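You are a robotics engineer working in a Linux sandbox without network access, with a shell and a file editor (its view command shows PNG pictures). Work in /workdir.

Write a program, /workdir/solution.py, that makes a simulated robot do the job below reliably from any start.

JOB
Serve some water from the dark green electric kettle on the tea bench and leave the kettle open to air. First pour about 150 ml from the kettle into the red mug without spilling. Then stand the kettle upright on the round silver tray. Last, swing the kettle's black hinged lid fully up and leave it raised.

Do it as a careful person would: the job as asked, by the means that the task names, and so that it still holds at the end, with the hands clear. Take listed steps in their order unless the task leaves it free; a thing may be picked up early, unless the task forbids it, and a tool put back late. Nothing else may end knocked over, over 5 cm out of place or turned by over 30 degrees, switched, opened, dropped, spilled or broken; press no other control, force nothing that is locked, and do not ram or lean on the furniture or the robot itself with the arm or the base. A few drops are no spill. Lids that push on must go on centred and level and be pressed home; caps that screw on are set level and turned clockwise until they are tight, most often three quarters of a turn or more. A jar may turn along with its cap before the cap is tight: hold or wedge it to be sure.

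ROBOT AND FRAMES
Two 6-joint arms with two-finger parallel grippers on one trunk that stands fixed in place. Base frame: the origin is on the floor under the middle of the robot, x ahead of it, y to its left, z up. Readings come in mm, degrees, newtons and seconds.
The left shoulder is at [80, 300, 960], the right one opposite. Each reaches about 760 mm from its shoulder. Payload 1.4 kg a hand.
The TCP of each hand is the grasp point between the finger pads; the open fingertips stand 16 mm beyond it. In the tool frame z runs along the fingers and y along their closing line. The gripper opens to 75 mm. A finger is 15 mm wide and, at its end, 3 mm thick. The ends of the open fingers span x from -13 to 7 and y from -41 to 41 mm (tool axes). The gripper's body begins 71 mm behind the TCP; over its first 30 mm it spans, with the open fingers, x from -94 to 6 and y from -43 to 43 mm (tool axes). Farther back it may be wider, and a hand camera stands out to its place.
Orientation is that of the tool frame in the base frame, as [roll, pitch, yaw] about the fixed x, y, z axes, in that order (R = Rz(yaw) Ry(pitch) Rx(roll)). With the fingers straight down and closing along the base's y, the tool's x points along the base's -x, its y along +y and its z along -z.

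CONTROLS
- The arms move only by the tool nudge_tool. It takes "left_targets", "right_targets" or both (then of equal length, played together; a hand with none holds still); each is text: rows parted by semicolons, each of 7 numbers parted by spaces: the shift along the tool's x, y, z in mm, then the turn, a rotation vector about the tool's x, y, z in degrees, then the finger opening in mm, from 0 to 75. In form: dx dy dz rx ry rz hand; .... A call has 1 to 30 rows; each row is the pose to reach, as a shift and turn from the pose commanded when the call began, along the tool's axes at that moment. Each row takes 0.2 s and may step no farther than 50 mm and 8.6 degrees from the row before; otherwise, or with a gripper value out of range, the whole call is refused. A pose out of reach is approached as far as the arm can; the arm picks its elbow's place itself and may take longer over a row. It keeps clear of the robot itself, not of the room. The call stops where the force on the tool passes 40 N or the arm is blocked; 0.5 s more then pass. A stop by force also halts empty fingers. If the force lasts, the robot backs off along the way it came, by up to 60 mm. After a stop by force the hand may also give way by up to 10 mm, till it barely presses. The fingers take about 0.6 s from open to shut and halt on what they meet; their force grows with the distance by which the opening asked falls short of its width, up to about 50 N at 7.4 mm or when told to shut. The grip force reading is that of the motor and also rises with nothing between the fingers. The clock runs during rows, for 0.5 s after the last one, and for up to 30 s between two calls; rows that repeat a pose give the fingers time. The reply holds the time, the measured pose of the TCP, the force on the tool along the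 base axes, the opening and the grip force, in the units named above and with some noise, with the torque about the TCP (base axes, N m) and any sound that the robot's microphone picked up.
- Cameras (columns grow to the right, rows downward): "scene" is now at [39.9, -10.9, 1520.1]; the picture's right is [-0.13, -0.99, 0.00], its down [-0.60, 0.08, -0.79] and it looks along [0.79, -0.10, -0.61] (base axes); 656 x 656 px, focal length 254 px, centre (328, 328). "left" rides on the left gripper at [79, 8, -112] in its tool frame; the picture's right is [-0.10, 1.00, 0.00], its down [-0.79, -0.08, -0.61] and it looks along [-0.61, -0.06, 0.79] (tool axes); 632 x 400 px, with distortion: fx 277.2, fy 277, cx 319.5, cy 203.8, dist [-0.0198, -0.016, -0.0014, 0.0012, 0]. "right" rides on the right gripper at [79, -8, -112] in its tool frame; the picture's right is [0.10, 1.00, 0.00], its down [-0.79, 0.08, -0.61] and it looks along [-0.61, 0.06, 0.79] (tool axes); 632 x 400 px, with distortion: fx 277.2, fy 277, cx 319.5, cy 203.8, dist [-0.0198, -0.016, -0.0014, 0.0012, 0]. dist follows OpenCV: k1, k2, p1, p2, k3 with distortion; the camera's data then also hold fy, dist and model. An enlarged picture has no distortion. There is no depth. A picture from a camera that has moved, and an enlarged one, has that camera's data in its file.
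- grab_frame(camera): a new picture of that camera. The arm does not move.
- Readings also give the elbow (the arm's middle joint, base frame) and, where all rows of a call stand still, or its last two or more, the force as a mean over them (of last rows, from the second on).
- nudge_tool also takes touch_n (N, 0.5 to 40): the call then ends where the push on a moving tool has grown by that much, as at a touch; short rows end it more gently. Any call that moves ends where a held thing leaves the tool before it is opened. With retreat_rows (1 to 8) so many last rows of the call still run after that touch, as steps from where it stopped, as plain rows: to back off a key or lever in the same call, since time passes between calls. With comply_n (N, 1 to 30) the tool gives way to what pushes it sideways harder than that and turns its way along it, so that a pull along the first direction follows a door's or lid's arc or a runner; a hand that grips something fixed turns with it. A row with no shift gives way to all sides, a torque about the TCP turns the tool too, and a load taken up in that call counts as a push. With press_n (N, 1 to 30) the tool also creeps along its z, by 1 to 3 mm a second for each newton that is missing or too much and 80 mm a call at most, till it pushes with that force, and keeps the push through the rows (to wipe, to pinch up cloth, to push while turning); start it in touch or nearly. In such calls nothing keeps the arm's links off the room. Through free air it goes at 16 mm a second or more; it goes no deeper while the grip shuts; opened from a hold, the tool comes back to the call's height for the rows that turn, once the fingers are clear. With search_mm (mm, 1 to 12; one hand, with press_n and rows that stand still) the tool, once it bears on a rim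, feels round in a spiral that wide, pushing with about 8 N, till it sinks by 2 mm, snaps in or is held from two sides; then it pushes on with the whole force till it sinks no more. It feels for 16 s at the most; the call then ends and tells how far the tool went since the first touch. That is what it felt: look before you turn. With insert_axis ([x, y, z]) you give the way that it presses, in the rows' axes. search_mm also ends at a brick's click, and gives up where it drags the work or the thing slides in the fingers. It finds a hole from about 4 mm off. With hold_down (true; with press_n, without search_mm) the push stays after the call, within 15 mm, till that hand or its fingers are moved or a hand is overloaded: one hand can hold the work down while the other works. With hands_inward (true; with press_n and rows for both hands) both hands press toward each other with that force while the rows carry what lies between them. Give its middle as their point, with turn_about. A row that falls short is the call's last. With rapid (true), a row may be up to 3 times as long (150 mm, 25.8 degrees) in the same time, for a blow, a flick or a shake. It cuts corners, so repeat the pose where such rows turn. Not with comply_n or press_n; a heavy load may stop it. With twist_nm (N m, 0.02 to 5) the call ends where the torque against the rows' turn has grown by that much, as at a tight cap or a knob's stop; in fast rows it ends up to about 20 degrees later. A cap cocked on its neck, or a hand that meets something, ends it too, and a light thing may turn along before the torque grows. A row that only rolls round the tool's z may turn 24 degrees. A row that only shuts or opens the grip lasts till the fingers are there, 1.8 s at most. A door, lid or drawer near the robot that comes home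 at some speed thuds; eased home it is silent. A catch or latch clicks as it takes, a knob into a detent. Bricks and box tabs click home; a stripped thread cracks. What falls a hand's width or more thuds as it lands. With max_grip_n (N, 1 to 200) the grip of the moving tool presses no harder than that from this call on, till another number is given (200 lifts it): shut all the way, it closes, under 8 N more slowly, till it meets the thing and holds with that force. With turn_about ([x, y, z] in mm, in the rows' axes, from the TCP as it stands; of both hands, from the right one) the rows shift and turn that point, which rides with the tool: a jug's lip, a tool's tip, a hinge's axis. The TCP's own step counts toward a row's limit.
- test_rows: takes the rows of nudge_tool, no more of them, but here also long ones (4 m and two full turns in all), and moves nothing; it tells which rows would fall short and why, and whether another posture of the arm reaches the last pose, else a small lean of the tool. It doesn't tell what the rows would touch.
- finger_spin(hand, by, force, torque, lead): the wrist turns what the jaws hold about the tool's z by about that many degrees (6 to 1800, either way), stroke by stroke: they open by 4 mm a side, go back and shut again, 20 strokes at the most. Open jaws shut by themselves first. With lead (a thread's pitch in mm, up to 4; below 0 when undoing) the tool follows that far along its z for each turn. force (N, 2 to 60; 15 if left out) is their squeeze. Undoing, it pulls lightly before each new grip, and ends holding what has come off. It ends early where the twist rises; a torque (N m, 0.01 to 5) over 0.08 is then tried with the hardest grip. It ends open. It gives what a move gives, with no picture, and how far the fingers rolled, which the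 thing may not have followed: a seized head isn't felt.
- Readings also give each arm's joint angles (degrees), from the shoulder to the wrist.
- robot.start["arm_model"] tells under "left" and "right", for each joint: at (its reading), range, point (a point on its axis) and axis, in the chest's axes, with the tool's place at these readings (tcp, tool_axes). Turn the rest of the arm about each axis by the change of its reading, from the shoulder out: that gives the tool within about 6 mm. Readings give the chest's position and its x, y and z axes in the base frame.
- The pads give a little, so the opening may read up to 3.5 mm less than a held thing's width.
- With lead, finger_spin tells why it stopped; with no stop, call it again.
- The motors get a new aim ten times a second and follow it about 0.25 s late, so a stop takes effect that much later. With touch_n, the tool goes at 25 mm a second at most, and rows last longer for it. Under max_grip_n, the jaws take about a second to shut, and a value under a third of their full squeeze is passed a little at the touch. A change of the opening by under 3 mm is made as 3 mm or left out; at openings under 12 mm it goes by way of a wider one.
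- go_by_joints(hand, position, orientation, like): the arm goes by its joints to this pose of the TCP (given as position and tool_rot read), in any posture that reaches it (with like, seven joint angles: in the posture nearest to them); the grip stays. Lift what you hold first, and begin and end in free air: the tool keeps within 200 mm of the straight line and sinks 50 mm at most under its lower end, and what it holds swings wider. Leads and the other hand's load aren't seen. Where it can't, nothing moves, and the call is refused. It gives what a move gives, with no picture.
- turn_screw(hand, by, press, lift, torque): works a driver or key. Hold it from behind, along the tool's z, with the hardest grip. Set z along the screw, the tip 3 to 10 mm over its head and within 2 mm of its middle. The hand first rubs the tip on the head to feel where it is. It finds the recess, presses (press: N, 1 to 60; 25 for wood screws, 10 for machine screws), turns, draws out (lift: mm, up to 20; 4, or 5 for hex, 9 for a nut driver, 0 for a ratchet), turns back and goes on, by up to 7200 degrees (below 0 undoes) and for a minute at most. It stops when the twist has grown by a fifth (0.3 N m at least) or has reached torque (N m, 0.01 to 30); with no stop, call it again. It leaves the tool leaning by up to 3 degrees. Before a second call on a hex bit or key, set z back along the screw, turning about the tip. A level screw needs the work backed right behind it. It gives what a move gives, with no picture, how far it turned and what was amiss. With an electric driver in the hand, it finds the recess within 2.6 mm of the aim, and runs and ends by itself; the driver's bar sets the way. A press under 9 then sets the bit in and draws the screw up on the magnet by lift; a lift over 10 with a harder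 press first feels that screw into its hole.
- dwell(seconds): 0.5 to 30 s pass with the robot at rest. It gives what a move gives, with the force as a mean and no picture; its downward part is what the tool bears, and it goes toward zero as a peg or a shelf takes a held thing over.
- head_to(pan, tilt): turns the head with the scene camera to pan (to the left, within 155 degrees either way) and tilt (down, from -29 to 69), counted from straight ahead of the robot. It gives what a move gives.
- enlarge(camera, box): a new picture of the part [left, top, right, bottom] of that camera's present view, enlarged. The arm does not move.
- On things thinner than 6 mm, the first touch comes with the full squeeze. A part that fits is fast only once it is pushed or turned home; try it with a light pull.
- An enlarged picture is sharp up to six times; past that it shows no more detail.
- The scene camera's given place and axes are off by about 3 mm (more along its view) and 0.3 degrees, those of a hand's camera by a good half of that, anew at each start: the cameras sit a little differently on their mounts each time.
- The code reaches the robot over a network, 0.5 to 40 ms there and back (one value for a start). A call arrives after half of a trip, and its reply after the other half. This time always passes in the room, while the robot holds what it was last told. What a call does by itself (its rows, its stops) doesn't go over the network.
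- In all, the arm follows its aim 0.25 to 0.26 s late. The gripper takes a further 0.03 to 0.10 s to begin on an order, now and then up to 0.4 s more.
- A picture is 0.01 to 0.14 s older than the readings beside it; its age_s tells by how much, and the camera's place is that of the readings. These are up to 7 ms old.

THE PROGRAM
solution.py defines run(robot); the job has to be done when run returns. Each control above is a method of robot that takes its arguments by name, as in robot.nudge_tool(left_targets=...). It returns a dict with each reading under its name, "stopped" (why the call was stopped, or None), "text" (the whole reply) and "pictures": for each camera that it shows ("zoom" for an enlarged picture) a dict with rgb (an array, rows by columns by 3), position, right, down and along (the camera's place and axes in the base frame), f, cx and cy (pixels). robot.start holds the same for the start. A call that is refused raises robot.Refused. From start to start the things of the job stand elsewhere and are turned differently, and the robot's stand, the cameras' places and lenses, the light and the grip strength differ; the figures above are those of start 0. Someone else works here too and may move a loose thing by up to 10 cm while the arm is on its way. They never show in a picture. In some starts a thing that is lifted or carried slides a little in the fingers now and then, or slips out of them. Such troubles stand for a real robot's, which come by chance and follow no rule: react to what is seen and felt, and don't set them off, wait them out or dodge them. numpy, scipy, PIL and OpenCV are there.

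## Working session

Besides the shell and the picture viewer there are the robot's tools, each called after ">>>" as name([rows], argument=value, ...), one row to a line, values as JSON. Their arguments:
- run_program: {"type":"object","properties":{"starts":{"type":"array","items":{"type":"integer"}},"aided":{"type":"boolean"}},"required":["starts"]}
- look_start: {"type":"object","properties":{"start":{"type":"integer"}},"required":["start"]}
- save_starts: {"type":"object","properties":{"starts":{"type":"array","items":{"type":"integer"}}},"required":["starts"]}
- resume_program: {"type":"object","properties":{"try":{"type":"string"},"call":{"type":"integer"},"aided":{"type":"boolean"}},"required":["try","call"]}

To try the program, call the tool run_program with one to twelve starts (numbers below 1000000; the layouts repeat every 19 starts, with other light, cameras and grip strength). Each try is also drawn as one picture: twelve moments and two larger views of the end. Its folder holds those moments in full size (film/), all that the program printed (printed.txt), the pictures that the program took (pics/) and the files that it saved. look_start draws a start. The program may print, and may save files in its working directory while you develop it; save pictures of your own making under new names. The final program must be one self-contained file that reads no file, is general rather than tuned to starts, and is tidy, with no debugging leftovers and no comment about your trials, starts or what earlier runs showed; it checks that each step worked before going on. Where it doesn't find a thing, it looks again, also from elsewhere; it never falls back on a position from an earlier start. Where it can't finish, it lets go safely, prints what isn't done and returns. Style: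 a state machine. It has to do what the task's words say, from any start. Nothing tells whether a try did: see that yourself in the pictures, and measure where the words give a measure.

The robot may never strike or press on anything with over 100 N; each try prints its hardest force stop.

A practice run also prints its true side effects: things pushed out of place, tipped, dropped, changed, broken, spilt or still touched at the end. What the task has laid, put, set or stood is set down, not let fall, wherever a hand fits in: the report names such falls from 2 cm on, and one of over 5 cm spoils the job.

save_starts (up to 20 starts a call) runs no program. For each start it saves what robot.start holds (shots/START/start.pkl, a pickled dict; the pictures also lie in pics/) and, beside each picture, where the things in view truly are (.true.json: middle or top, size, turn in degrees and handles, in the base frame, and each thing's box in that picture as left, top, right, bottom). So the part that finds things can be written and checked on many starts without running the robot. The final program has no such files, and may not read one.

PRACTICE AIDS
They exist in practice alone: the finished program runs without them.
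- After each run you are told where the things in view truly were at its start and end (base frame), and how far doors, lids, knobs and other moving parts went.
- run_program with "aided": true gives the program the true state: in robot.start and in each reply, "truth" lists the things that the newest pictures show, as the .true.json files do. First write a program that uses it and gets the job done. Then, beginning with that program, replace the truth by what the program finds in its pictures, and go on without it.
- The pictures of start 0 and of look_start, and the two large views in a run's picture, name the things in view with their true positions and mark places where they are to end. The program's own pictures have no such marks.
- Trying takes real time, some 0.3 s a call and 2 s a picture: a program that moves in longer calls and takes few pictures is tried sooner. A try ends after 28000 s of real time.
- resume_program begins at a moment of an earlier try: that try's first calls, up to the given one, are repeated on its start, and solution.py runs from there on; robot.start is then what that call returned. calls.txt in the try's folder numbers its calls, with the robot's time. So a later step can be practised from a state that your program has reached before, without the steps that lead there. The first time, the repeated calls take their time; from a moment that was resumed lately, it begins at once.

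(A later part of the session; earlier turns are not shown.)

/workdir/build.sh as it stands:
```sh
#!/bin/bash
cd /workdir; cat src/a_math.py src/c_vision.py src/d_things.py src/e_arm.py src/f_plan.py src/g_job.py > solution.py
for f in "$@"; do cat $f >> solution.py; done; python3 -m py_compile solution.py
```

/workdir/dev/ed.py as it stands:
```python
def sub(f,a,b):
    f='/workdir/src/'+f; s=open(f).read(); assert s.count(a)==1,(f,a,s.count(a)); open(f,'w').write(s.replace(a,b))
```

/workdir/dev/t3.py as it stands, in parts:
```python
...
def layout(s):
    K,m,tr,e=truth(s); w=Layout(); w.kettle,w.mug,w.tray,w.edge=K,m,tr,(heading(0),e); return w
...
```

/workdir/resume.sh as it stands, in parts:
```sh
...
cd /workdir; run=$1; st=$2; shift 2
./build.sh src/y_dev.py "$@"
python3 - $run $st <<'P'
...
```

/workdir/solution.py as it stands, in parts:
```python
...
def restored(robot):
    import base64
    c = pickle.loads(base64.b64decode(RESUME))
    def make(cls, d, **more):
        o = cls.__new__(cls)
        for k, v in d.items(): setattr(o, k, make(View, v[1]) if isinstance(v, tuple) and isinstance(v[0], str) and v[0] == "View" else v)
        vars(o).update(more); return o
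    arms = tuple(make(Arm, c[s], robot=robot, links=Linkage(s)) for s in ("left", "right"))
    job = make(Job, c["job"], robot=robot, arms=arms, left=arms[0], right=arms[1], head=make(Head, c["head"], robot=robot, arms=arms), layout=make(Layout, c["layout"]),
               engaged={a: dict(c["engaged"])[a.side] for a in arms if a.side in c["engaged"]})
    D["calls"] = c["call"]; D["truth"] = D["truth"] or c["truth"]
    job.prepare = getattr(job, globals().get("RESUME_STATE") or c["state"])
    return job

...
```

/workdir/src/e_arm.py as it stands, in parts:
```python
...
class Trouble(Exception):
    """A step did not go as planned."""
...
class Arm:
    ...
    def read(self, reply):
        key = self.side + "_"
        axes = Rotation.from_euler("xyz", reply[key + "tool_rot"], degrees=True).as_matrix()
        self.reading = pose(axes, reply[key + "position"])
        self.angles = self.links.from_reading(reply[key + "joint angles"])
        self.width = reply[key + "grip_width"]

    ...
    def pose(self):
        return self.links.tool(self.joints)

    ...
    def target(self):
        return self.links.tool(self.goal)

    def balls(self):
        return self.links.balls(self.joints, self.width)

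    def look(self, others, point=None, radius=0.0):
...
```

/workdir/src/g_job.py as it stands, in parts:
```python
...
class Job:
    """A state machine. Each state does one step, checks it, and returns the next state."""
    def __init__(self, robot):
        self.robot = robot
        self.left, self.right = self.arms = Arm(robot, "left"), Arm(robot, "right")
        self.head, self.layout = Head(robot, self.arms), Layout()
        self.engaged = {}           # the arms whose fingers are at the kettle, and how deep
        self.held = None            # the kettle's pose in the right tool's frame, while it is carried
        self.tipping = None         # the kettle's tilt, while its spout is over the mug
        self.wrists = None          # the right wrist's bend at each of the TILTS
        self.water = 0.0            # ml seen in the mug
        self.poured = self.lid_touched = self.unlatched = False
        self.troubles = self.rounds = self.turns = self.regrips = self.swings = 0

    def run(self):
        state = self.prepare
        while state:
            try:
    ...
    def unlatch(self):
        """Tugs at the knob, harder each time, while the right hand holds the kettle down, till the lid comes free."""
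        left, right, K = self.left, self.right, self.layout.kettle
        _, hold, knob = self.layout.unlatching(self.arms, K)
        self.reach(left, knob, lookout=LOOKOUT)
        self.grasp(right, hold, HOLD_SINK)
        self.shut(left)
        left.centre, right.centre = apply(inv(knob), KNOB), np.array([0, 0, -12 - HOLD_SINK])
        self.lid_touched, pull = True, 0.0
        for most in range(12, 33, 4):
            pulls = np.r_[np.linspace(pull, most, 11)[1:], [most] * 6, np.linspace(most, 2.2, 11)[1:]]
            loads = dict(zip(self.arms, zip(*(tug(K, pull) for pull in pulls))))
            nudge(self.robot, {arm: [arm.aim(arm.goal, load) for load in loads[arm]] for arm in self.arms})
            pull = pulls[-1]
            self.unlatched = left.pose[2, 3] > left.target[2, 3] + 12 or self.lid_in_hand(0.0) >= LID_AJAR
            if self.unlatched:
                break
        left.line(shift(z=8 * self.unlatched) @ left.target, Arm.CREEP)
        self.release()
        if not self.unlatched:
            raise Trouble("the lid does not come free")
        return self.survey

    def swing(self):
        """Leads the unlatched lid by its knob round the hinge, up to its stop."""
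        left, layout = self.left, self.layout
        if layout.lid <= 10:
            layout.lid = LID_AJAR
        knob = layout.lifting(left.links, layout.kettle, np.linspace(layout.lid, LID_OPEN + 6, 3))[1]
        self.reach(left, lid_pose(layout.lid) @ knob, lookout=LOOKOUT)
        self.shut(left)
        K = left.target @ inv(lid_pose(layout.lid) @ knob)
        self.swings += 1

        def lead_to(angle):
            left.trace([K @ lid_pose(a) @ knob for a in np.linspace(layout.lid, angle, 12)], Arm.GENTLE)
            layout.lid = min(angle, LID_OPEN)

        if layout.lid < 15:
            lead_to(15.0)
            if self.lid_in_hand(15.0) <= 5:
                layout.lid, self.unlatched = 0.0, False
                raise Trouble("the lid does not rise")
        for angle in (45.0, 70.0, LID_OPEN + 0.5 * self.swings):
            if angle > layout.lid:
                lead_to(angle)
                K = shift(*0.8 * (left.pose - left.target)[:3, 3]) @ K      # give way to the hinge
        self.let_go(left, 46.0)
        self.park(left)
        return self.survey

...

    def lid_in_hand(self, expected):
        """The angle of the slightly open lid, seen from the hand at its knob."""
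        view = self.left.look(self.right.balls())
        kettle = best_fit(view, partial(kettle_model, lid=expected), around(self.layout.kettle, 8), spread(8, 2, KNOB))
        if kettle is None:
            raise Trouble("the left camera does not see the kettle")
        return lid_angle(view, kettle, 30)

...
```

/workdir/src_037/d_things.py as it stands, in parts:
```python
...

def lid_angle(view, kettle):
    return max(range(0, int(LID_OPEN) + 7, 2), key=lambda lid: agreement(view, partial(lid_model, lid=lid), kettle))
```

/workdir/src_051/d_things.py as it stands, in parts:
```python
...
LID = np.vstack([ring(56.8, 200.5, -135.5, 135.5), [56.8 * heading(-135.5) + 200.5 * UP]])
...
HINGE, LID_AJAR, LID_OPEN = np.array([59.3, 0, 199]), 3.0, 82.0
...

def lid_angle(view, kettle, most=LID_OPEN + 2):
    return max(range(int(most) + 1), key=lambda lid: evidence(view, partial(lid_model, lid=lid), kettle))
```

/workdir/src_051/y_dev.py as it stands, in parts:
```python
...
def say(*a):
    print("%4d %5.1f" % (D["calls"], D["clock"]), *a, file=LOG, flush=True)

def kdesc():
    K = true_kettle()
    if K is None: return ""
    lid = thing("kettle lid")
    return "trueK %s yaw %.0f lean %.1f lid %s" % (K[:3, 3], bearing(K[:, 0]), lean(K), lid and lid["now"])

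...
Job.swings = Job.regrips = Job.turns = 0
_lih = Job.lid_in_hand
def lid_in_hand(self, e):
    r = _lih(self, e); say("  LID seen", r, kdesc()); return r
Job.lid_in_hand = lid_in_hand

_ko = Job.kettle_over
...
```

```bash
cd /workdir && cat src/f_plan.py
```

```text
# ---------------------------------------------------------------- planning

def handle_grip(angle, pitch, depth=7.0):
    """The tool on the handle, in the kettle's frame; at angle 0 the fingers point at the kettle's middle."""
    return pose(rot([0, 1, 0], BAR_SLANT) @ hand_axes(180 + angle, pitch), BAR) @ shift(z=depth)


def knob_grip(pitch):
    """The tool on the lid's knob, with the fingers along the hinge."""
    return pose(hand_axes(90, pitch), KNOB - (3 + min(0, pitch) / 4) * UP) @ shift(z=0.5 * max(0, pitch) + 2)


NEAR, FAR = 48.0, 88.0      # how far before a grip the hand stops to look
LOOKOUT = shift(50, 0, -125)    # from here, before the knob, the hand's camera sees most of the kettle
SINK, HOLD_SINK = 22.0, 13.0    # how much farther the narrowed fingers go for a deep grip on the handle


def backed(T, distance=FAR, sink=0.0):
    """The tool drawn back from T, and up once the fingers are clear."""
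    return shift(z=np.interp(distance, [0, NEAR, FAR], [0, 4, 30])) @ T @ shift(z=-distance - sink)


# The fingers take the handle from the side, so that pouring is a roll of the hand. With the wrist bent far
# aside, the kettle hangs close to the forearm and weighs least on the soft joints.
CARRY_GRIP, CARRY_WRIST = handle_grip(-90, 0, 12 + SINK), -80.0
WEIGHT, MASS_CENTRE, LIFT = 10.5, np.array([5.0, 0, 75]), 48.0
FIRST_TILT, LEVEL_TILT, LAST_TILT = 52.0, 96.0, 104.0   # at the level tilt the kettle's wall lies flat
TILTS = FIRST_TILT, 80.0, LEVEL_TILT, LAST_TILT
EASY_SAG = 70.0             # an arm that ends a move much farther than this below its aim counts as blocked


def carried(links, point, place, tilt=0.0, wrist=CARRY_WRIST):
    """The carried kettle's pose with its point at the place, its spout tilted down, and the wrist bent as given."""
    R = rot([0, 1, 0], -tilt)
    T = pose(R, -R @ point) @ CARRY_GRIP
    yaw = wrist - bearing(T[:3, 2])
    aside = -(rot(UP, yaw) @ apply(T, [-links.OFFSET, 0, -links.HAND]))[1]
    way = place - links.base
    R = rot(UP, yaw + bearing(way) - math.degrees(math.asin(np.clip(aside / math.hypot(way[0], way[1]), -1, 1)))) @ R
    return pose(R, place - R @ point)


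def pouring(links, spout, mug, tilt, wrist):
    """The kettle's pose at this tilt, with its spout over the mug and its foot off the bench."""
    over = mug + max(MUG_HEIGHT + 21, SPOUT[2] * math.cos(math.radians(tilt)) + LIFT) * UP
    backward = bearing(carried(links, spout, over, tilt, wrist)[:, 1]) - 90
    return carried(links, spout, over + rot(UP, backward) @ [np.interp(tilt, [35, 62], [50, 18]), 3, 0], tilt, wrist)


def swung(roll, yaw):
    """The kettle's pose in the tool's frame when it has swung round in the fingers."""
    return inv(CARRY_GRIP) @ pose(rot([1, 0, 0], roll) @ rot(UP, yaw), BAR) @ shift(*-BAR)


def settling(K, held):
    """The kettle's and the tool's poses once it has turned upright from K, where it leans on the edge of its foot."""
    upright = standing(K[:3, 3] - BODY[0, 0] * math.sin(math.radians(lean(K))) * UP, bearing(K[:, 0]))
    return upright, shift(*apply(upright, BAR) - apply(K, BAR)) @ K @ inv(held)


def sag(links, q, held, weight=WEIGHT):
    """How far the command must lead the tool to bear the kettle, which has the pose held in the tool's frame."""
    lead = links.offset(q, weight * UP, apply(held, MASS_CENTRE))
    return gap(links.tool(q), links.tool(q + lead))[0]


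def tug(K, pull):
    """The loads of the left hand, which pulls the knob of the kettle at K, and of the right, which holds it down."""
    back, hinge = K[:3, 0], K[:3, 1]
    down, across = max(0.0, pull - 4), pull / 4
    couple = 0.014 * pull + 0.1235 * down - 0.112 * across + 0.15
    return np.r_[pull * UP - across * back, 0.5 * hinge], np.r_[across * back - down * UP, -couple * hinge]


class Layout:
    """Where the things stand, and the plans that follow from it."""

    def __init__(self):
        self.kettle = self.mug = self.tray = self.edge = None
        self.lid = 0.0

    def depth(self, points):
        """How far behind the bench's front edge."""
        return points @ self.edge[0] - self.edge[1]

    def kettle_balls(self):
        lid = placed(lid_pose(self.lid), np.array([[0, 0, 200, 62.0]])) if self.lid > 4 else NOTHING
        return placed(self.kettle, np.vstack([KETTLE_BALLS, lid]))

    def on_tray(self):
        return np.linalg.norm((self.kettle[:3, 3] - self.tray)[:2]) < 35 and lean(self.kettle) < 4

    def clearance(self, *others):
        """A function for the gap that balls leave to the others, the mug, the tray, the bench and its back row."""
        things = np.vstack([*others, placed(shift(*self.mug), MUG_BALLS), placed(shift(*self.tray), TRAY_BALLS)])
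        back = max(280, self.depth(self.kettle[:3, 3]) + 65)

        def gap_left(balls):
            above, depth = balls[:, 2] - balls[:, 3] - BENCH, self.depth(balls[:, :3]) + balls[:, 3]
            back_row, wall = np.maximum(above - 250, back - depth), 450 - depth
            return min(room(balls, things), above.min() + 10, back_row.min(), wall.min())

        return gap_left

    def ease(self, links, poses, *others):
        """How freely an arm takes all these poses: the least of its joint margins and gaps, a degree for 1.5 mm."""
        joints = [links.solve(T) for T in poses]
        least = min(map(links.margin, joints))
        if least < 0:
            return least
        gap_left = self.clearance(*others)
        return min(least, min(gap_left(links.balls(q, 54)) for q in joints) / 1.5)

    def lifting_spots(self, links):
        """Free places near the kettle where the arm can bear it, the best first."""
        here = self.kettle[:3, 3]
        if np.linalg.norm(here - self.tray) < TRAY_RADIUS + BODY[0, 0]:
            return [here]
        steps = np.stack(np.meshgrid(*[np.arange(-240.0, 241, 10)] * 2, [0.0]), -1).reshape(-1, 3)
        ways = here + np.linspace(0, 1, 8)[:, None, None] * steps
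        depths = self.depth(ways[-1])
        fits = (depths > min(82, self.depth(here) - 1)) & (depths < max(self.depth(here), 130) + 1)
        reach = np.linalg.norm(ways[-1] - links.base, axis=1)
        cost = np.maximum(reach - 570, 0) + np.maximum(470 - reach, 0) + 0.3 * np.linalg.norm(steps, axis=1)
        for thing in (self.tray, self.mug):
            distances = np.linalg.norm(ways - thing, axis=2)
            fits &= (distances > min(230, np.linalg.norm(here - thing) - 1)).all(0)
            cost += 3 * np.maximum(235 - distances[-1], 0)
        return ways[-1][fits][np.argsort(cost[fits])]

    def slide_to(self, goal):
        """The kettle's poses on the bench from here to the goal, with the handle passing on the robot's side."""
        here, a, b = self.kettle[:3, 3], bearing(self.kettle[:, 0]) % 360, bearing(goal[:, 0]) % 360
        n = int(max(abs(b - a) / 4, np.linalg.norm(goal[:3, 3] - here) / 12)) + 2
        return [standing(here + s * (goal[:3, 3] - here), a + s * (b - a)) for s in np.linspace(0, 1, n)]

    def taking(self, links, K):
        """How freely the arm can take the kettle at K to carry it; below zero it should not."""
        T = K @ CARRY_GRIP
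        ease, q = self.ease(links, [T, backed(T, FAR, SINK)]), links.solve(T)
        return ease - 4 if q is None else min(ease - 4, links.margin(q) - 8, q[4] + 74, 30 - q[4])

    def turn_for_taking(self, arms):
        right = arms[1].links
        goals = [carried(right, np.zeros(3), spot, wrist=-56) for spot in self.lifting_spots(right)[:120]]
        return self.turning(arms, goals, lambda K: min(self.taking(right, K), 7))

    def turn_for_opening(self, arms):
        goals = [standing(self.kettle[:3, 3], yaw) for yaw in range(-175, -89, 5)]
        return self.turning(arms, goals, partial(self.opening, arms))

    def turning(self, arms, goals, merit):
        """The arm, grip and slide that bring the kettle farthest toward the goal of most merit."""
        path = self.slide_to(max(goals, key=merit))
        enough = [merit(K) > 0 for K in path]
        options = []
        for arm, angle, pitch in itertools.product(arms, range(-90, 91, 15), (12, 24)):
            grip = handle_grip(angle, pitch)
            least = self.ease(arm.links, [backed(path[0] @ grip)])
            for n, K in enumerate(path):
                T = K @ grip
                least = min(least, self.ease(arm.links, [T]), 105 - abs(wrap(bearing(T[:, 2]) - bearing(self.edge[0]))))
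                if least < 6:
                    break
                ease = min(least, self.ease(arm.links, [backed(T)]))
                if n > 0 and ease >= 6:
                    score = 100 * n / (len(path) - 1) + 30 * enough[n] + min(ease, 25) - pitch / 3 - abs(angle) / 30
                    options.append((score, arm, grip, path[:n + 1]))
        if not options:
            raise Trouble("neither hand can get at the kettle's handle")
        return max(options, key=lambda option: option[0])[1:]

    def route(self, links, A, B, held):
        """Tool poses that carry the kettle from A to above B: low, but well over the mug where that is near."""
        poses = []
        for T in links.arc(A, B):
            foot = apply(T @ held, ring(BODY[0, 0], 0))
            distance = np.linalg.norm((foot - self.mug)[:, :2], axis=1).min()
            rise = BENCH + np.interp(distance, [150, 270], [MUG_HEIGHT, 0]) - foot[:, 2].min()
            for spare in (52, 42, 32, 22):
                raised = shift(z=max(0.0, rise + spare)) @ T
                if links.margin(links.solve(raised)) > 5:
                    break
            poses.append(raised)
        return [T for T in poses[:-1] if links.margin(links.solve(T)) > 0] + poses[-1:]

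    def lifting(self, links, K, angles, *others):
        """The best score, with its grip, for the left hand to lead the lid of the kettle at K through these angles."""
        options = []
        for pitch in (8, 0, -5, -10):
            poses = [K @ lid_pose(a) @ knob_grip(pitch) for a in angles]
            approach = [poses[0] @ LOOKOUT, backed(poses[0]), backed(poses[-1])]
            ease = min(self.ease(links, poses, *others), self.ease(links, approach))
            options.append((min(ease, 12) + (pitch + 10) / 4 - 50 * (ease < 3), knob_grip(pitch)))
        return max(options, key=lambda option: option[0])

    def unlatching(self, arms, K):
        """The best score, with its grips, for the right hand to hold the kettle at K while the left tugs at the lid."""
        left, right = (arm.links for arm in arms)
        options = []
        for angle in range(-75, -29, 15):
            hold = shift(z=-15) @ handle_grip(angle, 10, 12 + HOLD_SINK)
            poses = [K @ hold, backed(K @ hold, FAR, HOLD_SINK)]
            ease = self.ease(right, poses)
            if ease > 3:
                score, knob = self.lifting(left, K, (0, 30), *(right.balls(right.solve(T), 22) for T in poses))
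                options.append((score + min(ease - 12, 0) - angle / 6, hold, knob))
        return max(options, key=lambda option: option[0], default=(-99, None, None))

    def opening(self, arms, K, unlatched=False):
        """The score for all that remains to be done to the lid; below zero it cannot be done."""
        swing = self.lifting(arms[0].links, K, np.linspace(self.lid, LID_OPEN + 6, 3))[0]
        return swing if unlatched or swing < 0 else min(swing + 5, self.unlatching(arms, K)[0])

    def touchdown(self, links, held, place, scores):
        """The kettle's pose for setting down at the place: as upright as the wrist allows, at a yaw that scores."""
        now, options = CARRY_GRIP @ held, []
        for (yaw, score), share in itertools.product(scores.items(), (1.0, 0.7, 0.4, 0.0)):
            hanging = standing(place, yaw - bearing(now[:, 0])) @ pose(now[:3, :3], np.zeros(3))
            K = blend(hanging, standing(place, yaw), share)
            K = shift(z=BODY[0, 0] * math.sin(math.radians(lean(K)))) @ K
            T, end = K @ inv(held), settling(K, held)[1]
            ease = self.ease(links, [shift(z=22) @ T, T, end, backed(end, NEAR, SINK), backed(end, FAR, SINK)])
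            if ease > 0:
                strain = max(0, sag(links, links.solve(T), held) - 85)
                options.append((score - 2 * lean(K) + 3 * min(ease, 6) - strain / 3, K))
        if not options:
            raise Trouble("the right arm cannot stand the kettle there")
        return max(options, key=lambda option: option[0])[1]

    def landing(self, arms, held):
        """The pose in which to set the kettle down on the tray, turned so that its lid can be opened."""
        away = self.tray - arms[0].links.base
        place = self.tray + 4 * UP - np.clip(np.linalg.norm(away) - 670, 0, 15) * heading(bearing(away))
        scores = {yaw: max(-20, self.opening(arms, standing(place, yaw))) for yaw in range(-175, -89, 5)}
        return self.touchdown(arms[1].links, held, place, scores)

    def putting_back(self, links, held):
        """The pose in which to set the kettle down where it last stood, turned so that it can be taken again."""
        place = self.kettle[:3, 3]
        scores = {yaw: 5 * (self.taking(links, standing(place, yaw)) > 0) for yaw in range(-175, -79, 5)}
        return self.touchdown(links, held, place, scores)

    def pouring_wrists(self, links, spout):
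        """The wrist's bend at each of the TILTS: the most that reaches, and steady while the water runs."""
        def margin(tilt, wrist):
            return min(8, links.margin(links.solve(pouring(links, spout, self.mug, tilt, wrist) @ CARRY_GRIP)))

        tilts = FIRST_TILT, LEVEL_TILT, LEVEL_TILT, LAST_TILT
        return np.maximum.accumulate([max(range(-72, -19, 3), key=partial(margin, tilt)) for tilt in tilts])

    def viewpoint(self, arm, kettles, others, aims):
        """Joints from which the arm's camera looks steeply into the mug and sees the kettles' tops past its fingers."""
        links, mouth = arm.links, self.mug + MUG_HEIGHT * UP
        wanted = np.vstack([ring(44, 0)[::15] + mouth] + [apply(K, [SPOUT, KNOB]) for K in kettles])
        gap_left = self.clearance(others, aims, *(placed(K, KETTLE_BALLS) for K in kettles))

        def misfit(q):
            camera, balls = links.tool(q) @ arm.mount, links.balls(q, 0)
            eye, local = camera[:3, 3], apply(inv(camera), wanted)
            slope = math.degrees(math.asin(unit(eye - mouth)[2]))
            outside = np.maximum(np.abs(local[:, :2] / np.maximum(local[:, 2:], 1)) - [0.88, 0.52], 0).ravel()
            return np.r_[max(0, 54 - slope) / 3, 30 * outside, max(0, 45 - gap_left(balls)) / 2,
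                         np.maximum(16 - sight_gaps(eye, wanted, balls[:-len(links.CAMERA)]), 0) / 4,
                         np.maximum(10 - sight_gaps(eye, wanted[:7], others), 0) / 6]

        toward = bearing(mouth - links.base)
        bounds = links.LOW + [8, 8, 27, 8, 8, 6], links.HIGH - 6
        results = [least_squares(misfit, [toward + 10, 40, 32, 20, aside, roll], bounds=bounds, x_scale=10, max_nfev=40)
                   for roll in (-105, -35, 35, 105) for aside in (-30, 20)]
        return min(results, key=lambda result: result.cost).x
```

```bash
cd /workdir && grep -l "does not rise" runs/*/printed.txt; python3 - <<'EOF'
import re,glob
for f in sorted(glob.glob('runs/0[345]*/log.txt')):
    L=open(f).read().split('\n')
    state=None
    for i,l in enumerate(L):
        m=re.search(r'== (\w+)',l)
        if m: state=m[1]
        if state=='swing' and 'LID seen' in l:
            mv=[x for x in L[max(0,i-8):i] if ' mv left' in x][-2:]
            if len(mv)<2: continue
            z=[float(re.search(r'pos \[([^\]]*)\]',x)[1].split()[2]) for x in mv]
            e=[re.search(r'err \[([^\]]*)\]',x)[1].split() for x in mv]
            t=[re.search(r'lid (-?[\d.]+)',x) for x in mv]
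            print(f.split('/')[1],'rise %.1f'%(z[1]-z[0]),'err',e[1],'lid',[x and x[1] for x in t], re.search(r'LID seen (\d+)',l)[1])
EOF
```

```text
runs/054_start221/printed.txt
041_start100 rise 14.7 err ['-1.5', '0.4', '0.2'] lid ['2.9', '14.2'] 15
041_start104 rise 13.6 err ['-1.5', '0.5', '-0.2'] lid ['2.8', '13.8'] 15
041_start107 rise 14.7 err ['0.5', '1.', '-0.5'] lid ['2.8', '14.2'] 16
041_start96 rise 14.8 err ['-1.1', '0.2', '1.2'] lid ['2.8', '14.2'] 15
041_start97 rise 14.1 err ['-1.', '-0.1', '0.4'] lid ['2.9', '14.0'] 16
041_start98 rise 14.7 err ['-0.1', '1.1', '1.1'] lid ['3.2', '14.6'] 15
042_start114 rise 14.6 err ['-1.1', '-0.3', '-0.3'] lid ['2.9', '14.0'] 16
042_start118 rise 12.8 err ['-0.7', '-0.2', '-1.2'] lid ['2.9', '13.8'] 15
042_start120 rise 13.3 err ['-0.8', '0.1', '-0.3'] lid ['2.9', '13.8'] 15
042_start121 rise 16.3 err ['0.7', '0.7', '0.2'] lid ['2.8', '14.3'] 15
042_start122 rise 14.2 err ['-1.2', '0.2', '-0.2'] lid ['2.9', '13.9'] 15
042_start124 rise 14.0 err ['-0.3', '0.', '-0.5'] lid ['2.9', '13.8'] 15
044_start125 rise 13.9 err ['-0.3', '-0.1', '-1.1'] lid ['2.9', '14.0'] 16
044_start127 rise 13.7 err ['-0.9', '0.6', '-1.2'] lid ['2.9', '14.4'] 15
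044_start128 rise 14.5 err ['-0.5', '1.7', '-0.4'] lid ['3.1', '14.7'] 15
044_start129 rise 13.6 err ['-1.3', '-0.1', '-0.6'] lid ['3.3', '14.3'] 15
044_start130 rise 13.7 err ['-0.9', '-0.2', '-1.3'] lid ['2.9', '13.6'] 14
044_start133 rise 15.2 err ['-1.', '0.4', '0.7'] lid ['2.9', '14.0'] 16
046_start117 rise 14.5 err ['0.8', '2.', '-0.'] lid ['2.9', '14.0'] 15
046_start128 rise 14.1 err ['-1.6', '1.1', '0.5'] lid ['3.0', '14.3'] 15
046_start131 rise 14.9 err ['-1.2', '0.7', '0.3'] lid ['2.9', '14.1'] 15
046_start132 rise 13.8 err ['-0.6', '0.6', '0.4'] lid ['2.8', '14.1'] 15
047_start128 rise 14.3 err ['-1.5', '0.9', '-0.2'] lid ['2.9', '14.0'] 15
047_start128 rise 16.0 err ['0.1', '0.9', '1.4'] lid ['2.8', '14.4'] 15
049_start134 rise 13.1 err ['-0.4', '0.1', '0.'] lid ['2.9', '14.3'] 15
049_start137 rise 14.7 err ['-0.7', '-0.5', '-0.3'] lid ['2.9', '14.0'] 15
049_start140 rise 14.1 err ['0.9', '1.4', '-0.4'] lid ['2.9', '14.0'] 16
049_start142 rise 14.1 err ['-1.4', '0.4', '0.'] lid ['3.4', '14.9'] 16
053_start212 rise 13.5 err ['0.4', '1.6', '-0.5'] lid ['3.1', '13.5'] 14
054_start212 rise 13.7 err ['-0.2', '0.8', '-1.3'] lid ['3.2', '14.3'] 15
054_start221 rise 14.2 err ['0.7', '2.', '-0.2'] lid ['2.9', '13.6'] 0
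054_start221 rise 12.2 err ['2.6', '1.3', '-1.5'] lid ['2.9', '13.0'] 12
054_start230 rise 14.0 err ['-0.3', '0.7', '0.5'] lid ['2.9', '14.1'] 15
054_start231 rise 13.9 err ['0.5', '2.2', '-1.6'] lid ['2.9', '13.9'] 15
054_start235 rise 14.4 err ['1.6', '1.1', '0.2'] lid ['2.8', '14.4'] 16
054_start250 rise 14.6 err ['-2.', '-1.5', '0.'] lid ['2.7', '13.5'] 15
```

```bash
cd /workdir && cp -r src src_054 && cat resume.sh && python3 - <<'EOF'
exec(open('dev/ed.py').read())
sub('g_job.py','''            self.unlatched = left.pose[2, 3] > left.target[2, 3] + 12 or self.lid_in_hand(0.0) >= LID_AJAR
''','''            self.unlatched = left.above_goal() > 4.5
''')
sub('g_job.py','''            lead_to(15.0)
            if self.lid_in_hand(15.0) <= 5:
                layout.lid, self.unlatched = 0.0, False
                raise Trouble("the lid does not rise")
''','''            self.unlatched = False
            lead_to(15.0)
            if left.above_goal() < -7:
                raise Trouble("the lid does not rise")
            self.unlatched = True
''')
s=open('src/g_job.py').read()
a=s.index('    def lid_in_hand'); b=s.index('    def kettle_balls')
open('src/g_job.py','w').write(s[:a]+s[b:])
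sub('d_things.py','''def lid_angle(view, kettle, most=LID_OPEN + 2):
    return max(range(int(most) + 1), key''','''def lid_angle(view, kettle):
    return max(range(int(LID_OPEN) + 3), key''')
sub('e_arm.py','''    def balls(self):
        return self.links.balls(self.joints, self.width)
''','''    def above_goal(self):
        return self.pose[2, 3] - self.target[2, 3]

    def balls(self):
        return self.links.balls(self.joints, self.width)
''')
sub('y_dev.py','''_lih = Job.lid_in_hand
def lid_in_hand(self, e):
    r = _lih(self, e); say("  LID seen", r, kdesc()); return r
Job.lid_in_hand = lid_in_hand
''','')
EOF
./build.sh src/y_dev.py; grep -n "NEAR.*lid" runs/05[34]*/log.txt | cut -c1-200 | head -40
```

```text
#!/bin/bash
# resume.sh RUN STATE[:n] [extra files]
cd /workdir; run=$1; st=$2; shift 2
./build.sh src/y_dev.py "$@"
python3 - $run $st <<'P'
import sys,pickle,base64
name,_,n=sys.argv[2].partition(':')
c=[c for c in pickle.load(open('runs/%s/ckpt.pkl'%sys.argv[1],'rb')) if pickle.loads(c)['state']==name][int(n or 0)]
open('solution.py','a').write('\nRESUME = "%s"\n'%base64.b64encode(c).decode())
print('resume',sys.argv[1],'call',pickle.loads(c)['call'])
P
runs/053_start212/log.txt:402: 335 565.1   NEAR [619.4   5.7 924.8] vs true [-0.   9.6  0.6] [0.5 0.5 0.1] lid 2
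runs/053_start212/log.txt:432: 361 605.9   NEAR [624.2   7.6 923.3] vs true [ 1.6 10.3 -0.7] [0.6 0.7 0.4] lid 82
runs/054_start212/log.txt:225: 189 312.9   NEAR [612.    0.4 924.8] vs true [0.1 9.7 0.8] [0.5 0.5 0.2] lid 2
runs/054_start212/log.txt:255: 215 353.4   NEAR [611.5   1.7 923.6] vs true [ 1.9 10.5 -0.1] [0.6 1.  0.3] lid 82
runs/054_start221/log.txt:220: 183 303.0   NEAR [ 610.7 -146.8  925.5] vs true [ 2.6 -0.6  1.6] [ 0.8  0.4 -0.3] lid 2
runs/054_start221/log.txt:248: 206 336.4   NEAR [ 608.8 -145.6  925.7] vs true [1.3 0.4 2.2] [-0.4  0.3 -0.5] lid 2
runs/054_start221/log.txt:306: 254 417.1   NEAR [ 593.4 -151.7  925.9] vs true [ 1.2 -1.4  1.9] [ 0.3 -0.2 -0.4] lid 2
runs/054_start221/log.txt:358: 299 494.1   NEAR [ 595.2 -154.3  925.5] vs true [ 1.1 -1.2  1.7] [-0.2 -0.4 -0.4] lid 2
runs/054_start221/log.txt:386: 323 533.5   NEAR [ 600.9 -155.   924.5] vs true [ 2.6 -1.2  0.6] [-0.1 -0.1 -0. ] lid 83
runs/054_start230/log.txt:202: 167 272.9   NEAR [ 568.3 -108.3  924.8] vs true [ 4.2 -1.7  0.5] [ 0.5  0.2 -0.5] lid 3
runs/054_start230/log.txt:233: 194 314.7   NEAR [ 568.8 -107.4  924.3] vs true [ 5.1 -0.3  0.6] [ 0.4  0.9 -0.2] lid 82
runs/054_start231/log.txt:255: 214 350.3   NEAR [616.4 -11.3 924.9] vs true [ 1.7 -1.7  1. ] [ 0.5  0.7 -0.1] lid 2
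runs/054_start231/log.txt:289: 243 391.5   NEAR [618.5 -10.7 924.4] vs true [ 2.8 -2.   0.6] [ 0.8  0.7 -0.2] lid 82
runs/054_start235/log.txt:216: 179 301.9   NEAR [630.7 -52.  924.2] vs true [0.  5.7 0.6] [-0.4 -0.2 -0.5] lid 2
runs/054_start235/log.txt:252: 210 346.5   NEAR [630.9 -49.5 924.1] vs true [1.6 6.5 0.2] [ 0.1  0.6 -0.1] lid 82
runs/054_start250/log.txt:239: 201 337.7   NEAR [612.2 -17.8 924.8] vs true [ 0.3 -2.1  0.7] [ 0.7  0.3 -1. ] lid 2
runs/054_start250/log.txt:270: 228 379.1   NEAR [611.3 -16.1 924.4] vs true [ 0.6 -1.1  0.5] [ 0.7  0.7 -0.2] lid 82
```

```bash
cd /workdir && ./resume.sh 054_start221 unlatch && cat >> solution.py <<'EOF'
RESUME_STATE = "swing"
Job.lid_touched = True
EOF
python3 - <<'EOF'
import re
s=open('/workdir/solution.py').read()
s=s.replace('''    job.prepare = getattr(job, globals()''','''    job.lid_touched = job.unlatched = True
    job.prepare = getattr(job, globals()''')
open('/workdir/solution.py','w').write(s)
EOF
```

```text
resume 054_start221 call 145
```

>>> resume_program(try="054_start221", call=145, aided=true)

```text
start 221: the program ran to its end; ended at 385 s after 92 calls; force stops 0; side effects: none; picture: runs/055_start221/film.png
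truly, at the start (base frame, mm): kettle middle [568.0, 186.0, 1018.0], turned 176.0 degrees; mug middle [605.0, -427.0, 969.0], turned -124.0 degrees; serving tray top [610.0, -148.0, 922.0], turned 178.0 degrees; kettle lid middle [596.0, 184.0, 1119.0], turned to -0.0 degrees (shut 0.0, open 82.0); kettle switch middle [550.0, 284.0, 942.0], turned to -0.0 degrees (shut 0.0, open 14.0); serving tray middle [610.0, -148.0, 930.0], turned 178.0 degrees; tokens drawer middle [628.0, -430.0, 764.0], slid to 0.0 (shut 0.0, open 336.0); spoons drawer middle [628.0, 21.0, 764.0], slid to 0.0 (shut 0.0, open 336.0)
truly, at the end (base frame, mm): kettle middle [585.0, -163.0, 1022.0], turned -128.0 degrees; mug middle [605.0, -427.0, 969.0], turned -124.0 degrees; kettle lid middle [572.0, -180.0, 1180.0], turned to 81.8 degrees (shut 0.0, open 82.0)
truly, parts that move: kettle lid turns from 0 (shut) to 82 (open) degrees: -0 at the start, -0 to 82 on the way, 81.8 at the end; kettle switch turns from 0 (shut) to 14 (open) degrees: -0 at the start, -0 to -0 on the way, 0 at the end; tokens drawer slides from 0 (shut) to 336 (open) mm: 0 at the start, 0 to 0 on the way, 0 at the end; spoons drawer slides from 0 (shut) to 336 (open) mm: 0 at the start, 0 to 0 on the way, 0 at the end; gas knob turns from 0 (shut) to 160 (open) degrees: 0 at the start, 0 to 0 on the way, 0 at the end; coffee plate dial turns from 0 (shut) to 160 (open) degrees: 0 at the start, 0 to 0 on the way, 0 at the end; sugar plunger slides from 0 (shut) to 12 (open) mm: -0 at the start, -0 to -0 on the way, -0 at the end; coffee plunger slides from 0 (shut) to 12 (open) mm: -0 at the start, -0 to -0 on the way, -0 at the end
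Trouble in swing: the lid does not rise
Done: about 142 ml poured.
```

```bash
cd /workdir && grep -v "  fit \|correct" runs/055_start221/log.txt | cut -c1-260 | head -90
```

```text
 145   0.0 == swing trueK [ 596.9 -143.3  923.9] yaw -125 lean 0.1 lid -0.0
 146 247.1     mv left pos [ 517.1  -60.1 1079.6] err [-1.4  3.6 -0.9] dq [ 0.2 -0.7  0.8  0.4  0.1 -0.3] lag 4 w 51.8 F 0 load [0. 0. 0.] 
 147 247.9     mv left pos [ 517.9  -63.5 1080.1] err [-0.5  0.1 -0.4] dq [-0.  -0.   0.2 -0.2  0.   0. ] lag 3 w 51.8 F 0 load [0. 0. 0.] 
 149 251.8     mv left pos [ 570.7 -104.  1152.1] err [-0.2  1.7  5.1] dq [ 0.1 -0.3  0.4 -1.3 -0.2  0.7] lag 7 w 51.8 F 0 load [0. 0. 0.] 
 150 252.5     mv left pos [ 570.1 -107.  1147.5] err [-0.8 -1.3  0.5] dq [-0.1  0.  -0.1 -0.  -0.2  0.1] lag 5 w 51.8 F 0 load [0. 0. 0.] 
 152 253.8     mv left pos [ 573.2 -110.2 1144. ] err [ 2.3 -4.6 -3. ] dq [-0.   1.2 -1.2  0.2 -0.5 -0.1] lag 2 w 51.8 F 0 load [0. 0. 0.] 
 153 254.5     mv left pos [ 573.3 -108.4 1140.2] err [ 2.3 -2.7 -6.8] dq [-0.   1.  -0.6  0.4 -0.  -0.1] lag 7 w 51.8 F 0 load [0. 0. 0.] 
 154 255.4     mv left pos [ 571.6 -105.4 1143.9] err [ 0.7  0.2 -3.2] dq [-0.   0.2  0.1  0.2  0.4 -0. ] lag 8 w 51.8 F 0 load [0. 0. 0.] 
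 155 256.1     mv left pos [ 570.8 -106.2 1142.6] err [-0.1 -0.6 -4.4] dq [-0.1  0.2  0.3  0.1  0.4 -0. ] lag 10 w 51.8 F 0 load [0. 0. 0.] 
 157 258.6     mv left pos [ 603.3 -130.7 1165.5] err [-5.7  3.  14.2] dq [-0.1 -1.9  1.1 -0.5 -0.   0.1] lag 8 w 51.8 F 0 load [0. 0. 0.] trueK [ 597.6 -143.   924.1] yaw -126 lean 0.1 lid -0.0
 158 259.3     mv left pos [ 607.  -133.7 1153. ] err [-1.9 -0.   1.6] dq [-0.1 -0.5  0.2  0.4 -0.   0.1] lag 6 w 51.8 F 0 load [0. 0. 0.] trueK [ 597.6 -143.   924.1] yaw -126 lean 0.1 lid -0.0
 159 260.0     mv left pos [ 608.3 -133.2 1154.1] err [-0.7  0.5  2.7] dq [-0.  -0.3 -0.2  0.4 -0.  -0. ] lag 7 w 51.8 F 0 load [0. 0. 0.] trueK [ 597.6 -143.   924.1] yaw -126 lean 0.1 lid -0.0
 160 260.7     mv left pos [ 609.  -133.9 1150.5] err [ 0.1 -0.2 -0.8] dq [-0.   0.  -0.2  0.4 -0.  -0. ] lag 6 w 51.8 F 0 load [0. 0. 0.] trueK [ 597.6 -143.   924.1] yaw -126 lean 0.1 lid -0.0
 161 262.2   fingers 0.0 left pos [ 609.3 -133.5 1151.8] err [0.3 0.2 0.4] dq [-0.   0.  -0.2  0.1  0.2 -0.2] lag 7 w 22.0 F 59 load [0. 0. 0.] trueK [ 597.6 -143.   924. ] yaw -126 lean 0.1 lid 0.0
 162 263.0     mv left pos [ 609.8 -132.9 1152.2] err [0.5 0.7 0.4] dq [ 0.1  0.  -0.1  0.1 -0.1 -0.1] lag 2 w 22.0 F 59 load [0. 0. 0.] trueK [ 597.6 -143.   924.1] yaw -126 lean 0.1 lid -0.0
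 163 264.7     mv left pos [ 605.4 -138.7 1156.8] err [ 0.3  0.7 -9.4] dq [ 0.1 -0.1  1.   0.4  0.5 -2.6] lag 10 w 21.0 F 59 load [0. 0. 0.] trueK [ 597.1 -142.3  925.5] yaw -125 lean 1.3 lid 0.1
 163 264.7 == recover trueK [ 597.1 -142.3  925.5] yaw -125 lean 1.3 lid 0.1
 164 265.4     mv left pos [ 606.3 -137.9 1154.7] err [ 1.   0.9 -2.2] dq [ 0.   0.1  0.   0.2  0.6 -0.6] lag 2 w 21.0 F 59 load [0. 0. 0.] trueK [ 595.8 -142.1  924.9] yaw -124 lean 0.6 lid 0.0
 165 266.9   fingers 36.0 left pos [ 605.7 -138.  1155.1] err [ 0.4  0.7 -1.8] dq [ 0.   0.  -0.1  0.6  0.4 -0.5] lag 2 w 36.0 F 0 load [0. 0. 0.] trueK [ 596.4 -141.8  924. ] yaw -125 lean 0.1 lid -0.0
 166 269.4     mv left pos [ 539.8  -87.  1167.2] err [ 3.3 -1.5 -6.8] dq [ 0.1  0.9 -0.8  1.   0.1 -0.4] lag 8 w 36.0 F 0 load [0. 0. 0.] 
 167 274.3     mv left pos [ 230.4  502.5 1133.1] err [0.9 0.5 5.1] dq [ 0.   0.1 -0.4 -0.5 -0.2  0.4] lag 5 w 36.0 F 0 load [0. 0. 0.] 
 168 275.0     mv right pos [ 230.2 -502.2 1130.1] err [ 0.7 -0.2  2.1] dq [ 0.4 -0.1  0.  -0.5 -0.5 -0. ] lag 2 w 36.0 F 0 load [0. 0. 0.] 
 168 275.0 == survey trueK [ 595.7 -142.   923.9] yaw -125 lean 0.2 lid -0.0
 171 276.1   NEAR [ 598.6 -142.   924.5] vs true [ 2.9 -0.   0.6] [ 0.6  0.5 -0.2] lid 0
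 173 276.1 == unlatch trueK [ 595.7 -142.   923.9] yaw -125 lean 0.2 lid -0.0
 174 284.8     mv left pos [ 509.3  -58.9 1084.2] err [-1.1  3.2 -1. ] dq [ 0.2 -0.6  0.6  0.5 -0.1 -0.2] lag 4 w 52.1 F 0 load [0. 0. 0.] 
 175 285.6     mv left pos [ 509.4  -61.5 1085.4] err [-1.   0.6  0.2] dq [-0.1 -0.3  0.1  0.5  0.2 -0. ] lag 3 w 52.1 F 0 load [0. 0. 0.] 
 177 289.5     mv left pos [ 566.2 -106.  1151.3] err [-3.3 -2.3  5.5] dq [-0.4 -0.4  0.3 -1.   0.2 -0. ] lag 7 w 52.1 F 0 load [0. 0. 0.] 
 178 290.2     mv left pos [ 568.6 -104.7 1148.5] err [-1.  -1.   2.8] dq [-0.1 -0.1 -0.2 -0.1 -0.1 -0. ] lag 8 w 52.1 F 0 load [0. 0. 0.] 
 179 290.9     mv left pos [ 569.4 -104.  1147. ] err [-0.1 -0.2  1.2] dq [-0.1  0.  -0.2  0.   0.2  0.3] lag 8 w 52.1 F 0 load [0. 0. 0.] 
 181 293.3     mv left pos [ 608.1 -130.9 1147.7] err [-0.5  0.4  1.7] dq [-0.  -0.2 -0.   0.1 -0.1  0.5] lag 8 w 52.1 F 0 load [0. 0. 0.] trueK [ 596.4 -141.8  924. ] yaw -125 lean 0.1 lid -0.0
 182 296.1     mv right pos [ 431.1 -288.1 1088.6] err [-2.  -2.  -3.5] dq [-0.2 -0.4  0.9 -0.3  0.2 -0.1] lag 5 w 51.8 F 0 load [0. 0. 0.] 
 183 297.6     mv right pos [ 455.4 -220.4 1076.7] err [-2.  -3.4 -2.9] dq [-0.3 -0.3  0.5  0.4 -0.  -0.2] lag 5 w 51.8 F 0 load [0. 0. 0.] 
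 184 298.3     mv right pos [ 456.4 -218.7 1077.4] err [-0.9 -1.7 -2.2] dq [-0.2 -0.1  0.3  0.2  0.1  0. ] lag 7 w 51.8 F 0 load [0. 0. 0.] 
 185 299.0     mv right pos [ 458.  -216.6 1080.6] err [0.6 0.4 1. ] dq [ 0.   0.1 -0.1 -0.3 -0.  -0.1] lag 4 w 51.8 F 0 load [0. 0. 0.] 
 187 301.7     mv right pos [ 493.7 -227.7 1048. ] err [-0.4  3.2  1.8] dq [ 0.6  0.  -0.2 -0.  -0.6  0.7] lag 4 w 51.8 F 0 load [0. 0. 0.] 
 188 302.4     mv right pos [ 494.9 -228.9 1049. ] err [0.7 2.  2.8] dq [ 0.2 -0.1 -0.2 -0.2  0.2  0.1] lag 2 w 51.8 F 0 load [0. 0. 0.] 
 189 303.1     mv right pos [ 495.3 -230.2 1048.2] err [1.2 0.7 2. ] dq [-0.   0.  -0.2 -0.2  0.3 -0. ] lag 2 w 51.8 F 0 load [0. 0. 0.] 
 190 304.0     mv right pos [ 495.3 -230.2 1048.2] err [1.1 0.7 2. ] dq [-0.   0.  -0.2 -0.2  0.3 -0.1] lag 3 w 51.8 F 0 load [0. 0. 0.] 
 192 306.5     mv right pos [ 536.2 -248.1 1028.9] err [-2.1 -0.6 -4.4] dq [ 0.  -0.   0.8 -0.4  0.1 -0.6] lag 4 w 51.8 F 0 load [0. 0. 0.] trueK [ 596.4 -141.8  924. ] yaw -125 lean 0.1 lid -0.0
 193 307.2     mv right pos [ 539.4 -247.2 1034.5] err [1.2 0.3 1.3] dq [ 0.   0.2 -0.3 -0.1 -0.1 -0.1] lag 2 w 51.8 F 0 load [0. 0. 0.] trueK [ 596.4 -141.8  924. ] yaw -125 lean 0.1 lid -0.0
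 194 308.7   fingers 31.0 right pos [ 539.4 -248.5 1034.6] err [ 1.1 -1.   1.3] dq [-0.1  0.2 -0.3 -0.1 -0.2 -0.3] lag 2 w 30.8 F 0 load [0. 0. 0.] trueK [ 596.8 -140.9  924. ] yaw -125 lean 0.1 lid -0.0
 195 309.4     mv right pos [ 550.1 -253.7 1030.5] err [-0.2 -1.7 -0.4] dq [-0.2 -0.   0.1  0.1  0.1 -0.1] lag 4 w 30.8 F 0 load [0. 0. 0.] trueK [ 596.8 -140.9  924. ] yaw -125 lean 0.1 lid -0.0
 196 310.9   fingers 0.0 right pos [ 550.3 -254.2 1030.4] err [ 0.1 -2.1 -0.5] dq [-0.1  0.2  0.1 -0.3 -0.3 -0.7] lag 4 w 20.6 F 59 load [0. 0. 0.] trueK [ 602.3 -140.   925.5] yaw -129 lean 1.4 lid -0.0
 197 311.6     mv right pos [ 550.2 -254.2 1031.2] err [-0.1 -0.   0.8] dq [ 0.  -0.1  0.   0.   0.   0. ] lag 1 w 20.6 F 60 load [0. 0. 0.] trueK [ 602.3 -140.   925.5] yaw -129 lean 1.4 lid -0.0
 198 313.3   fingers 0.0 left pos [ 610.  -129.1 1149.5] err [1.3 2.2 3.6] dq [ 0.1 -0.1 -0.2 -0.2  0.4  0.4] lag 10 w 22.8 F 59 load [0. 0. 0.] trueK [ 602.4 -140.3  925.7] yaw -129 lean 1.3 lid 0.0
 199 314.0     mv left pos [ 609.6 -129.5 1149.9] err [-0.4 -0.4  0.4] dq [-0.1  0.  -0.1  0.1  0.2  0.1] lag 1 w 22.8 F 59 load [0. 0. 0.] trueK [ 602.4 -140.3  925.7] yaw -129 lean 1.3 lid 0.0
 200 320.1   TUG left pos [ 610.3 -127.8 1157.5] err [0.4 1.2 8. ] dq [-0.1 -0.2 -0.1 -1.1 -0.2  3.9] lag 24 w 22.4 F 59 load [0. 0. 0.] right pos [ 550.3 -255.1 1032.2] err [-0.  -0.9  1.8] dq [ 0.  -0.1  0.1 -0.5 -0.1 -1. ] lag 6 w 20.6 F 59 load [0. 0. 0.] 
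 201 322.2     mv left pos [ 610.3 -128.8 1152.9] err [ 0.4  0.2 -4.6] dq [ 0.  -0.1  1.  -0.7 -0.2  1.3] lag 5 w 22.4 F 59 load [0. 0. 0.] trueK [ 602.9 -141.7  925.6] yaw -129 lean 1.2 lid 2.8
 202 322.9     mv left pos [ 610.4 -128.8 1152.9] err [0.  0.1 0. ] dq [0.  0.  0.  0.  0.  0.1] lag 1 w 22.4 F 59 load [0. 0. 0.] trueK [ 602.9 -141.7  925.6] yaw -129 lean 1.2 lid 2.8
 203 324.4   fingers 36.0 left pos [ 610.4 -128.8 1152.9] err [0.  0.1 0. ] dq [0.  0.  0.  0.  0.  0.1] lag 1 w 35.7 F 0 load [0. 0. 0.] trueK [ 603.1 -141.7  925.7] yaw -129 lean 1.1 lid 2.9
 204 326.9     mv left pos [ 541.4  -80.2 1169. ] err [ 3.  -1.5 -5.8] dq [ 0.1  0.8 -0.5  0.4 -0.2  0. ] lag 6 w 35.7 F 0 load [0. 0. 0.] 
 205 327.6     mv right pos [ 550.7 -254.6 1031.7] err [ 0.4  0.4 -0.5] dq [ 0.   0.1  0.  -0.1  0.1  0.1] lag 0 w 20.6 F 59 load [0. 0. 0.] trueK [ 603.1 -141.7  925.7] yaw -129 lean 1.1 lid 2.9
 206 329.1   fingers 36.0 right pos [ 550.5 -254.7 1031.4] err [ 0.2  0.4 -0.9] dq [0.  0.1 0.  0.  0.1 0.1] lag 1 w 35.3 F 0 load [0. 0. 0.] trueK [ 603.9 -142.3  923.9] yaw -127 lean 0.1 lid 2.9
 207 331.9     mv right pos [ 460.  -219.6 1078. ] err [ 2.5 -0.4 -2. ] dq [-0.3  0.6  0.  -0.7  0.3 -0.6] lag 3 w 35.3 F 0 load [0. 0. 0.] 
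 208 336.8     mv left pos [ 231.   501.4 1132. ] err [ 1.5 -0.6  4. ] dq [-0.8  0.1 -0.4 -0.2  0.8  0.1] lag 5 w 35.7 F 0 load [0. 0. 0.] 
 209 338.4     mv right pos [ 442.  -221.3 1104.1] err [2.2 1.3 1.7] dq [ 0.4  0.6 -0.4 -0.6 -0.8 -0.4] lag 3 w 35.3 F 0 load [0. 0. 0.] 
 210 341.3     mv right pos [ 230.8 -501.5 1130.9] err [1.3 0.4 2.9] dq [ 0.1 -0.  -0.1 -0.5  0.2  0.3] lag 3 w 35.3 F 0 load [0. 0. 0.] 
 210 341.3 == survey trueK [ 603.1 -142.2  923.9] yaw -127 lean 0.2 lid 2.9
 213 342.3   NEAR [ 605.4 -142.4  925.9] vs true [ 2.2 -0.2  2.1] [ 0.9  0.5 -0.4] lid 2
 215 342.3 == swing trueK [ 603.1 -142.2  923.9] yaw -127 lean 0.2 lid 2.9
 216 351.3     mv left pos [ 524.8  -57.8 1081.7] err [-1.8  2.7 -0.1] dq [-0.  -0.7  0.7  0.3  0.5 -0.1] lag 3 w 51.4 F 0 load [0. 0. 0.] 
 217 352.0     mv left pos [ 526.3  -60.4 1081.4] err [-0.3  0.1 -0.4] dq [-0.  -0.1  0.   0.3  0.1 -0.1] lag 3 w 51.4 F 0 load [0. 0. 0.] 
 219 355.7     mv left pos [ 575.9 -103.9 1154.3] err [-1.9  0.2  6. ] dq [ 0.1 -0.4  0.3 -1.  -0.5 -0.2] lag 7 w 51.4 F 0 load [0. 0. 0.] 
 220 356.4     mv left pos [ 577.8 -103.9 1148.6] err [0.  0.2 0.3] dq [ 0.1 -0.   0.  -0.1 -0.1 -0.2] lag 6 w 51.4 F 0 load [0. 0. 0.] 
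 222 358.9     mv left pos [ 614.1 -133.7 1152.9] err [-0.8 -0.5  0.3] dq [-0.1 -0.1  0.3 -0.3 -0.   0.5] lag 7 w 51.4 F 0 load [0. 0. 0.] trueK [ 603.9 -142.3  923.9] yaw -127 lean 0.1 lid 2.9
 223 360.4   fingers 0.0 left pos [ 614.6 -134.1 1152.7] err [-0.4 -0.8  0.1] dq [-0.1  0.1 -0.2  0.2 -0.   0.5] lag 7 w 21.7 F 59 load [0. 0. 0.] trueK [ 603.9 -142.3  923.9] yaw -127 lean 0.1 lid 2.8
 224 361.1     mv left pos [ 614.3 -133.8 1154.8] err [-0.3  0.2  2.1] dq [ 0.  -0.1 -0.1  0.   0.   0. ] lag 2 w 21.7 F 58 load [0. 0. 0.] trueK [ 603.9 -142.3  923.9] yaw -127 lean 0.1 lid 2.8
 225 362.8     mv left pos [ 609.7 -138.3 1169.3] err [-0.3  1.7  2.2] dq [ 0.1 -0.5  0.9 -1.1  0.  -0.7] lag 2 w 21.7 F 59 load [0. 0. 0.] trueK [ 603.5 -141.2  924.2] yaw -127 lean 0.2 lid 14.0
 226 365.5     mv left pos [ 591.  -161.3 1197.5] err [-0.7  2.4  3.8] dq [ 0.1 -0.8  1.2 -1.1  0.  -0.5] lag 5 w 21.7 F 59 load [0. 0. 0.] trueK [ 602.8 -141.3  923.8] yaw -128 lean 0.2 lid 44.3
 227 368.0     mv left pos [ 571.7 -186.1 1207.5] err [0.4 1.5 2.6] dq [ 0.1 -0.4  0.7 -1.   0.  -0.5] lag 3 w 21.7 F 59 load [0. 0. 0.] trueK [ 603.2 -140.8  924.1] yaw -128 lean 0.1 lid 69.5
 228 369.9     mv left pos [ 561.7 -199.5 1207.3] err [0.8 0.8 1.8] dq [ 0.2 -0.2  0.3 -0.7 -0.5 -1. ] lag 2 w 21.7 F 59 load [0. 0. 0.] trueK [ 603.  -139.5  924.4] yaw -128 lean 0.6 lid 82.0
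 229 370.6     mv left pos [ 561.7 -199.5 1207.6] err [-0.  -0.   0.3] dq [ 0.   0.   0.  -0.1  0.  -0.1] lag 0 w 21.7 F 59 load [0. 0. 0.] trueK [ 602.9 -139.5  924.2] yaw -128 lean 0.4 lid 82.0
 230 372.1   fingers 46.0 left pos [ 561.7 -199.5 1207.6] err [-0.  -0.   0.3] dq [ 0.   0.   0.  -0.1  0.  -0.1] lag 0 w 45.8 F 0 load [0. 0. 0.] trueK [ 603.  -140.1  923.9] yaw -128 lean 0.1 lid 82.0
 231 374.7     mv left pos [ 506.  -137.6 1228.2] err [ 3.3 -3.3 -6.5] dq [ 0.   1.1 -0.7  0.4 -0.  -0. ] lag 8 w 45.8 F 0 load [0. 0. 0.] 
 232 380.1     mv left pos [ 231.   501.2 1131.6] err [ 1.5 -0.8  3.5] dq [-0.6 -0.2  0.1 -0.8  0.3  0.1] lag 3 w 45.8 F 0 load [0. 0. 0.] 
 232 380.1 == survey trueK [ 602.9 -140.3  923.7] yaw -128 lean 0.2 lid 81.8
 235 381.1   NEAR [ 605.2 -140.   925.5] vs true [2.3 0.3 1.8] [0.5 0.7 0. ] lid 82
 237 381.1 end trueK [ 602.9 -140.3  923.7] yaw -128 lean 0.2 lid 81.8
```

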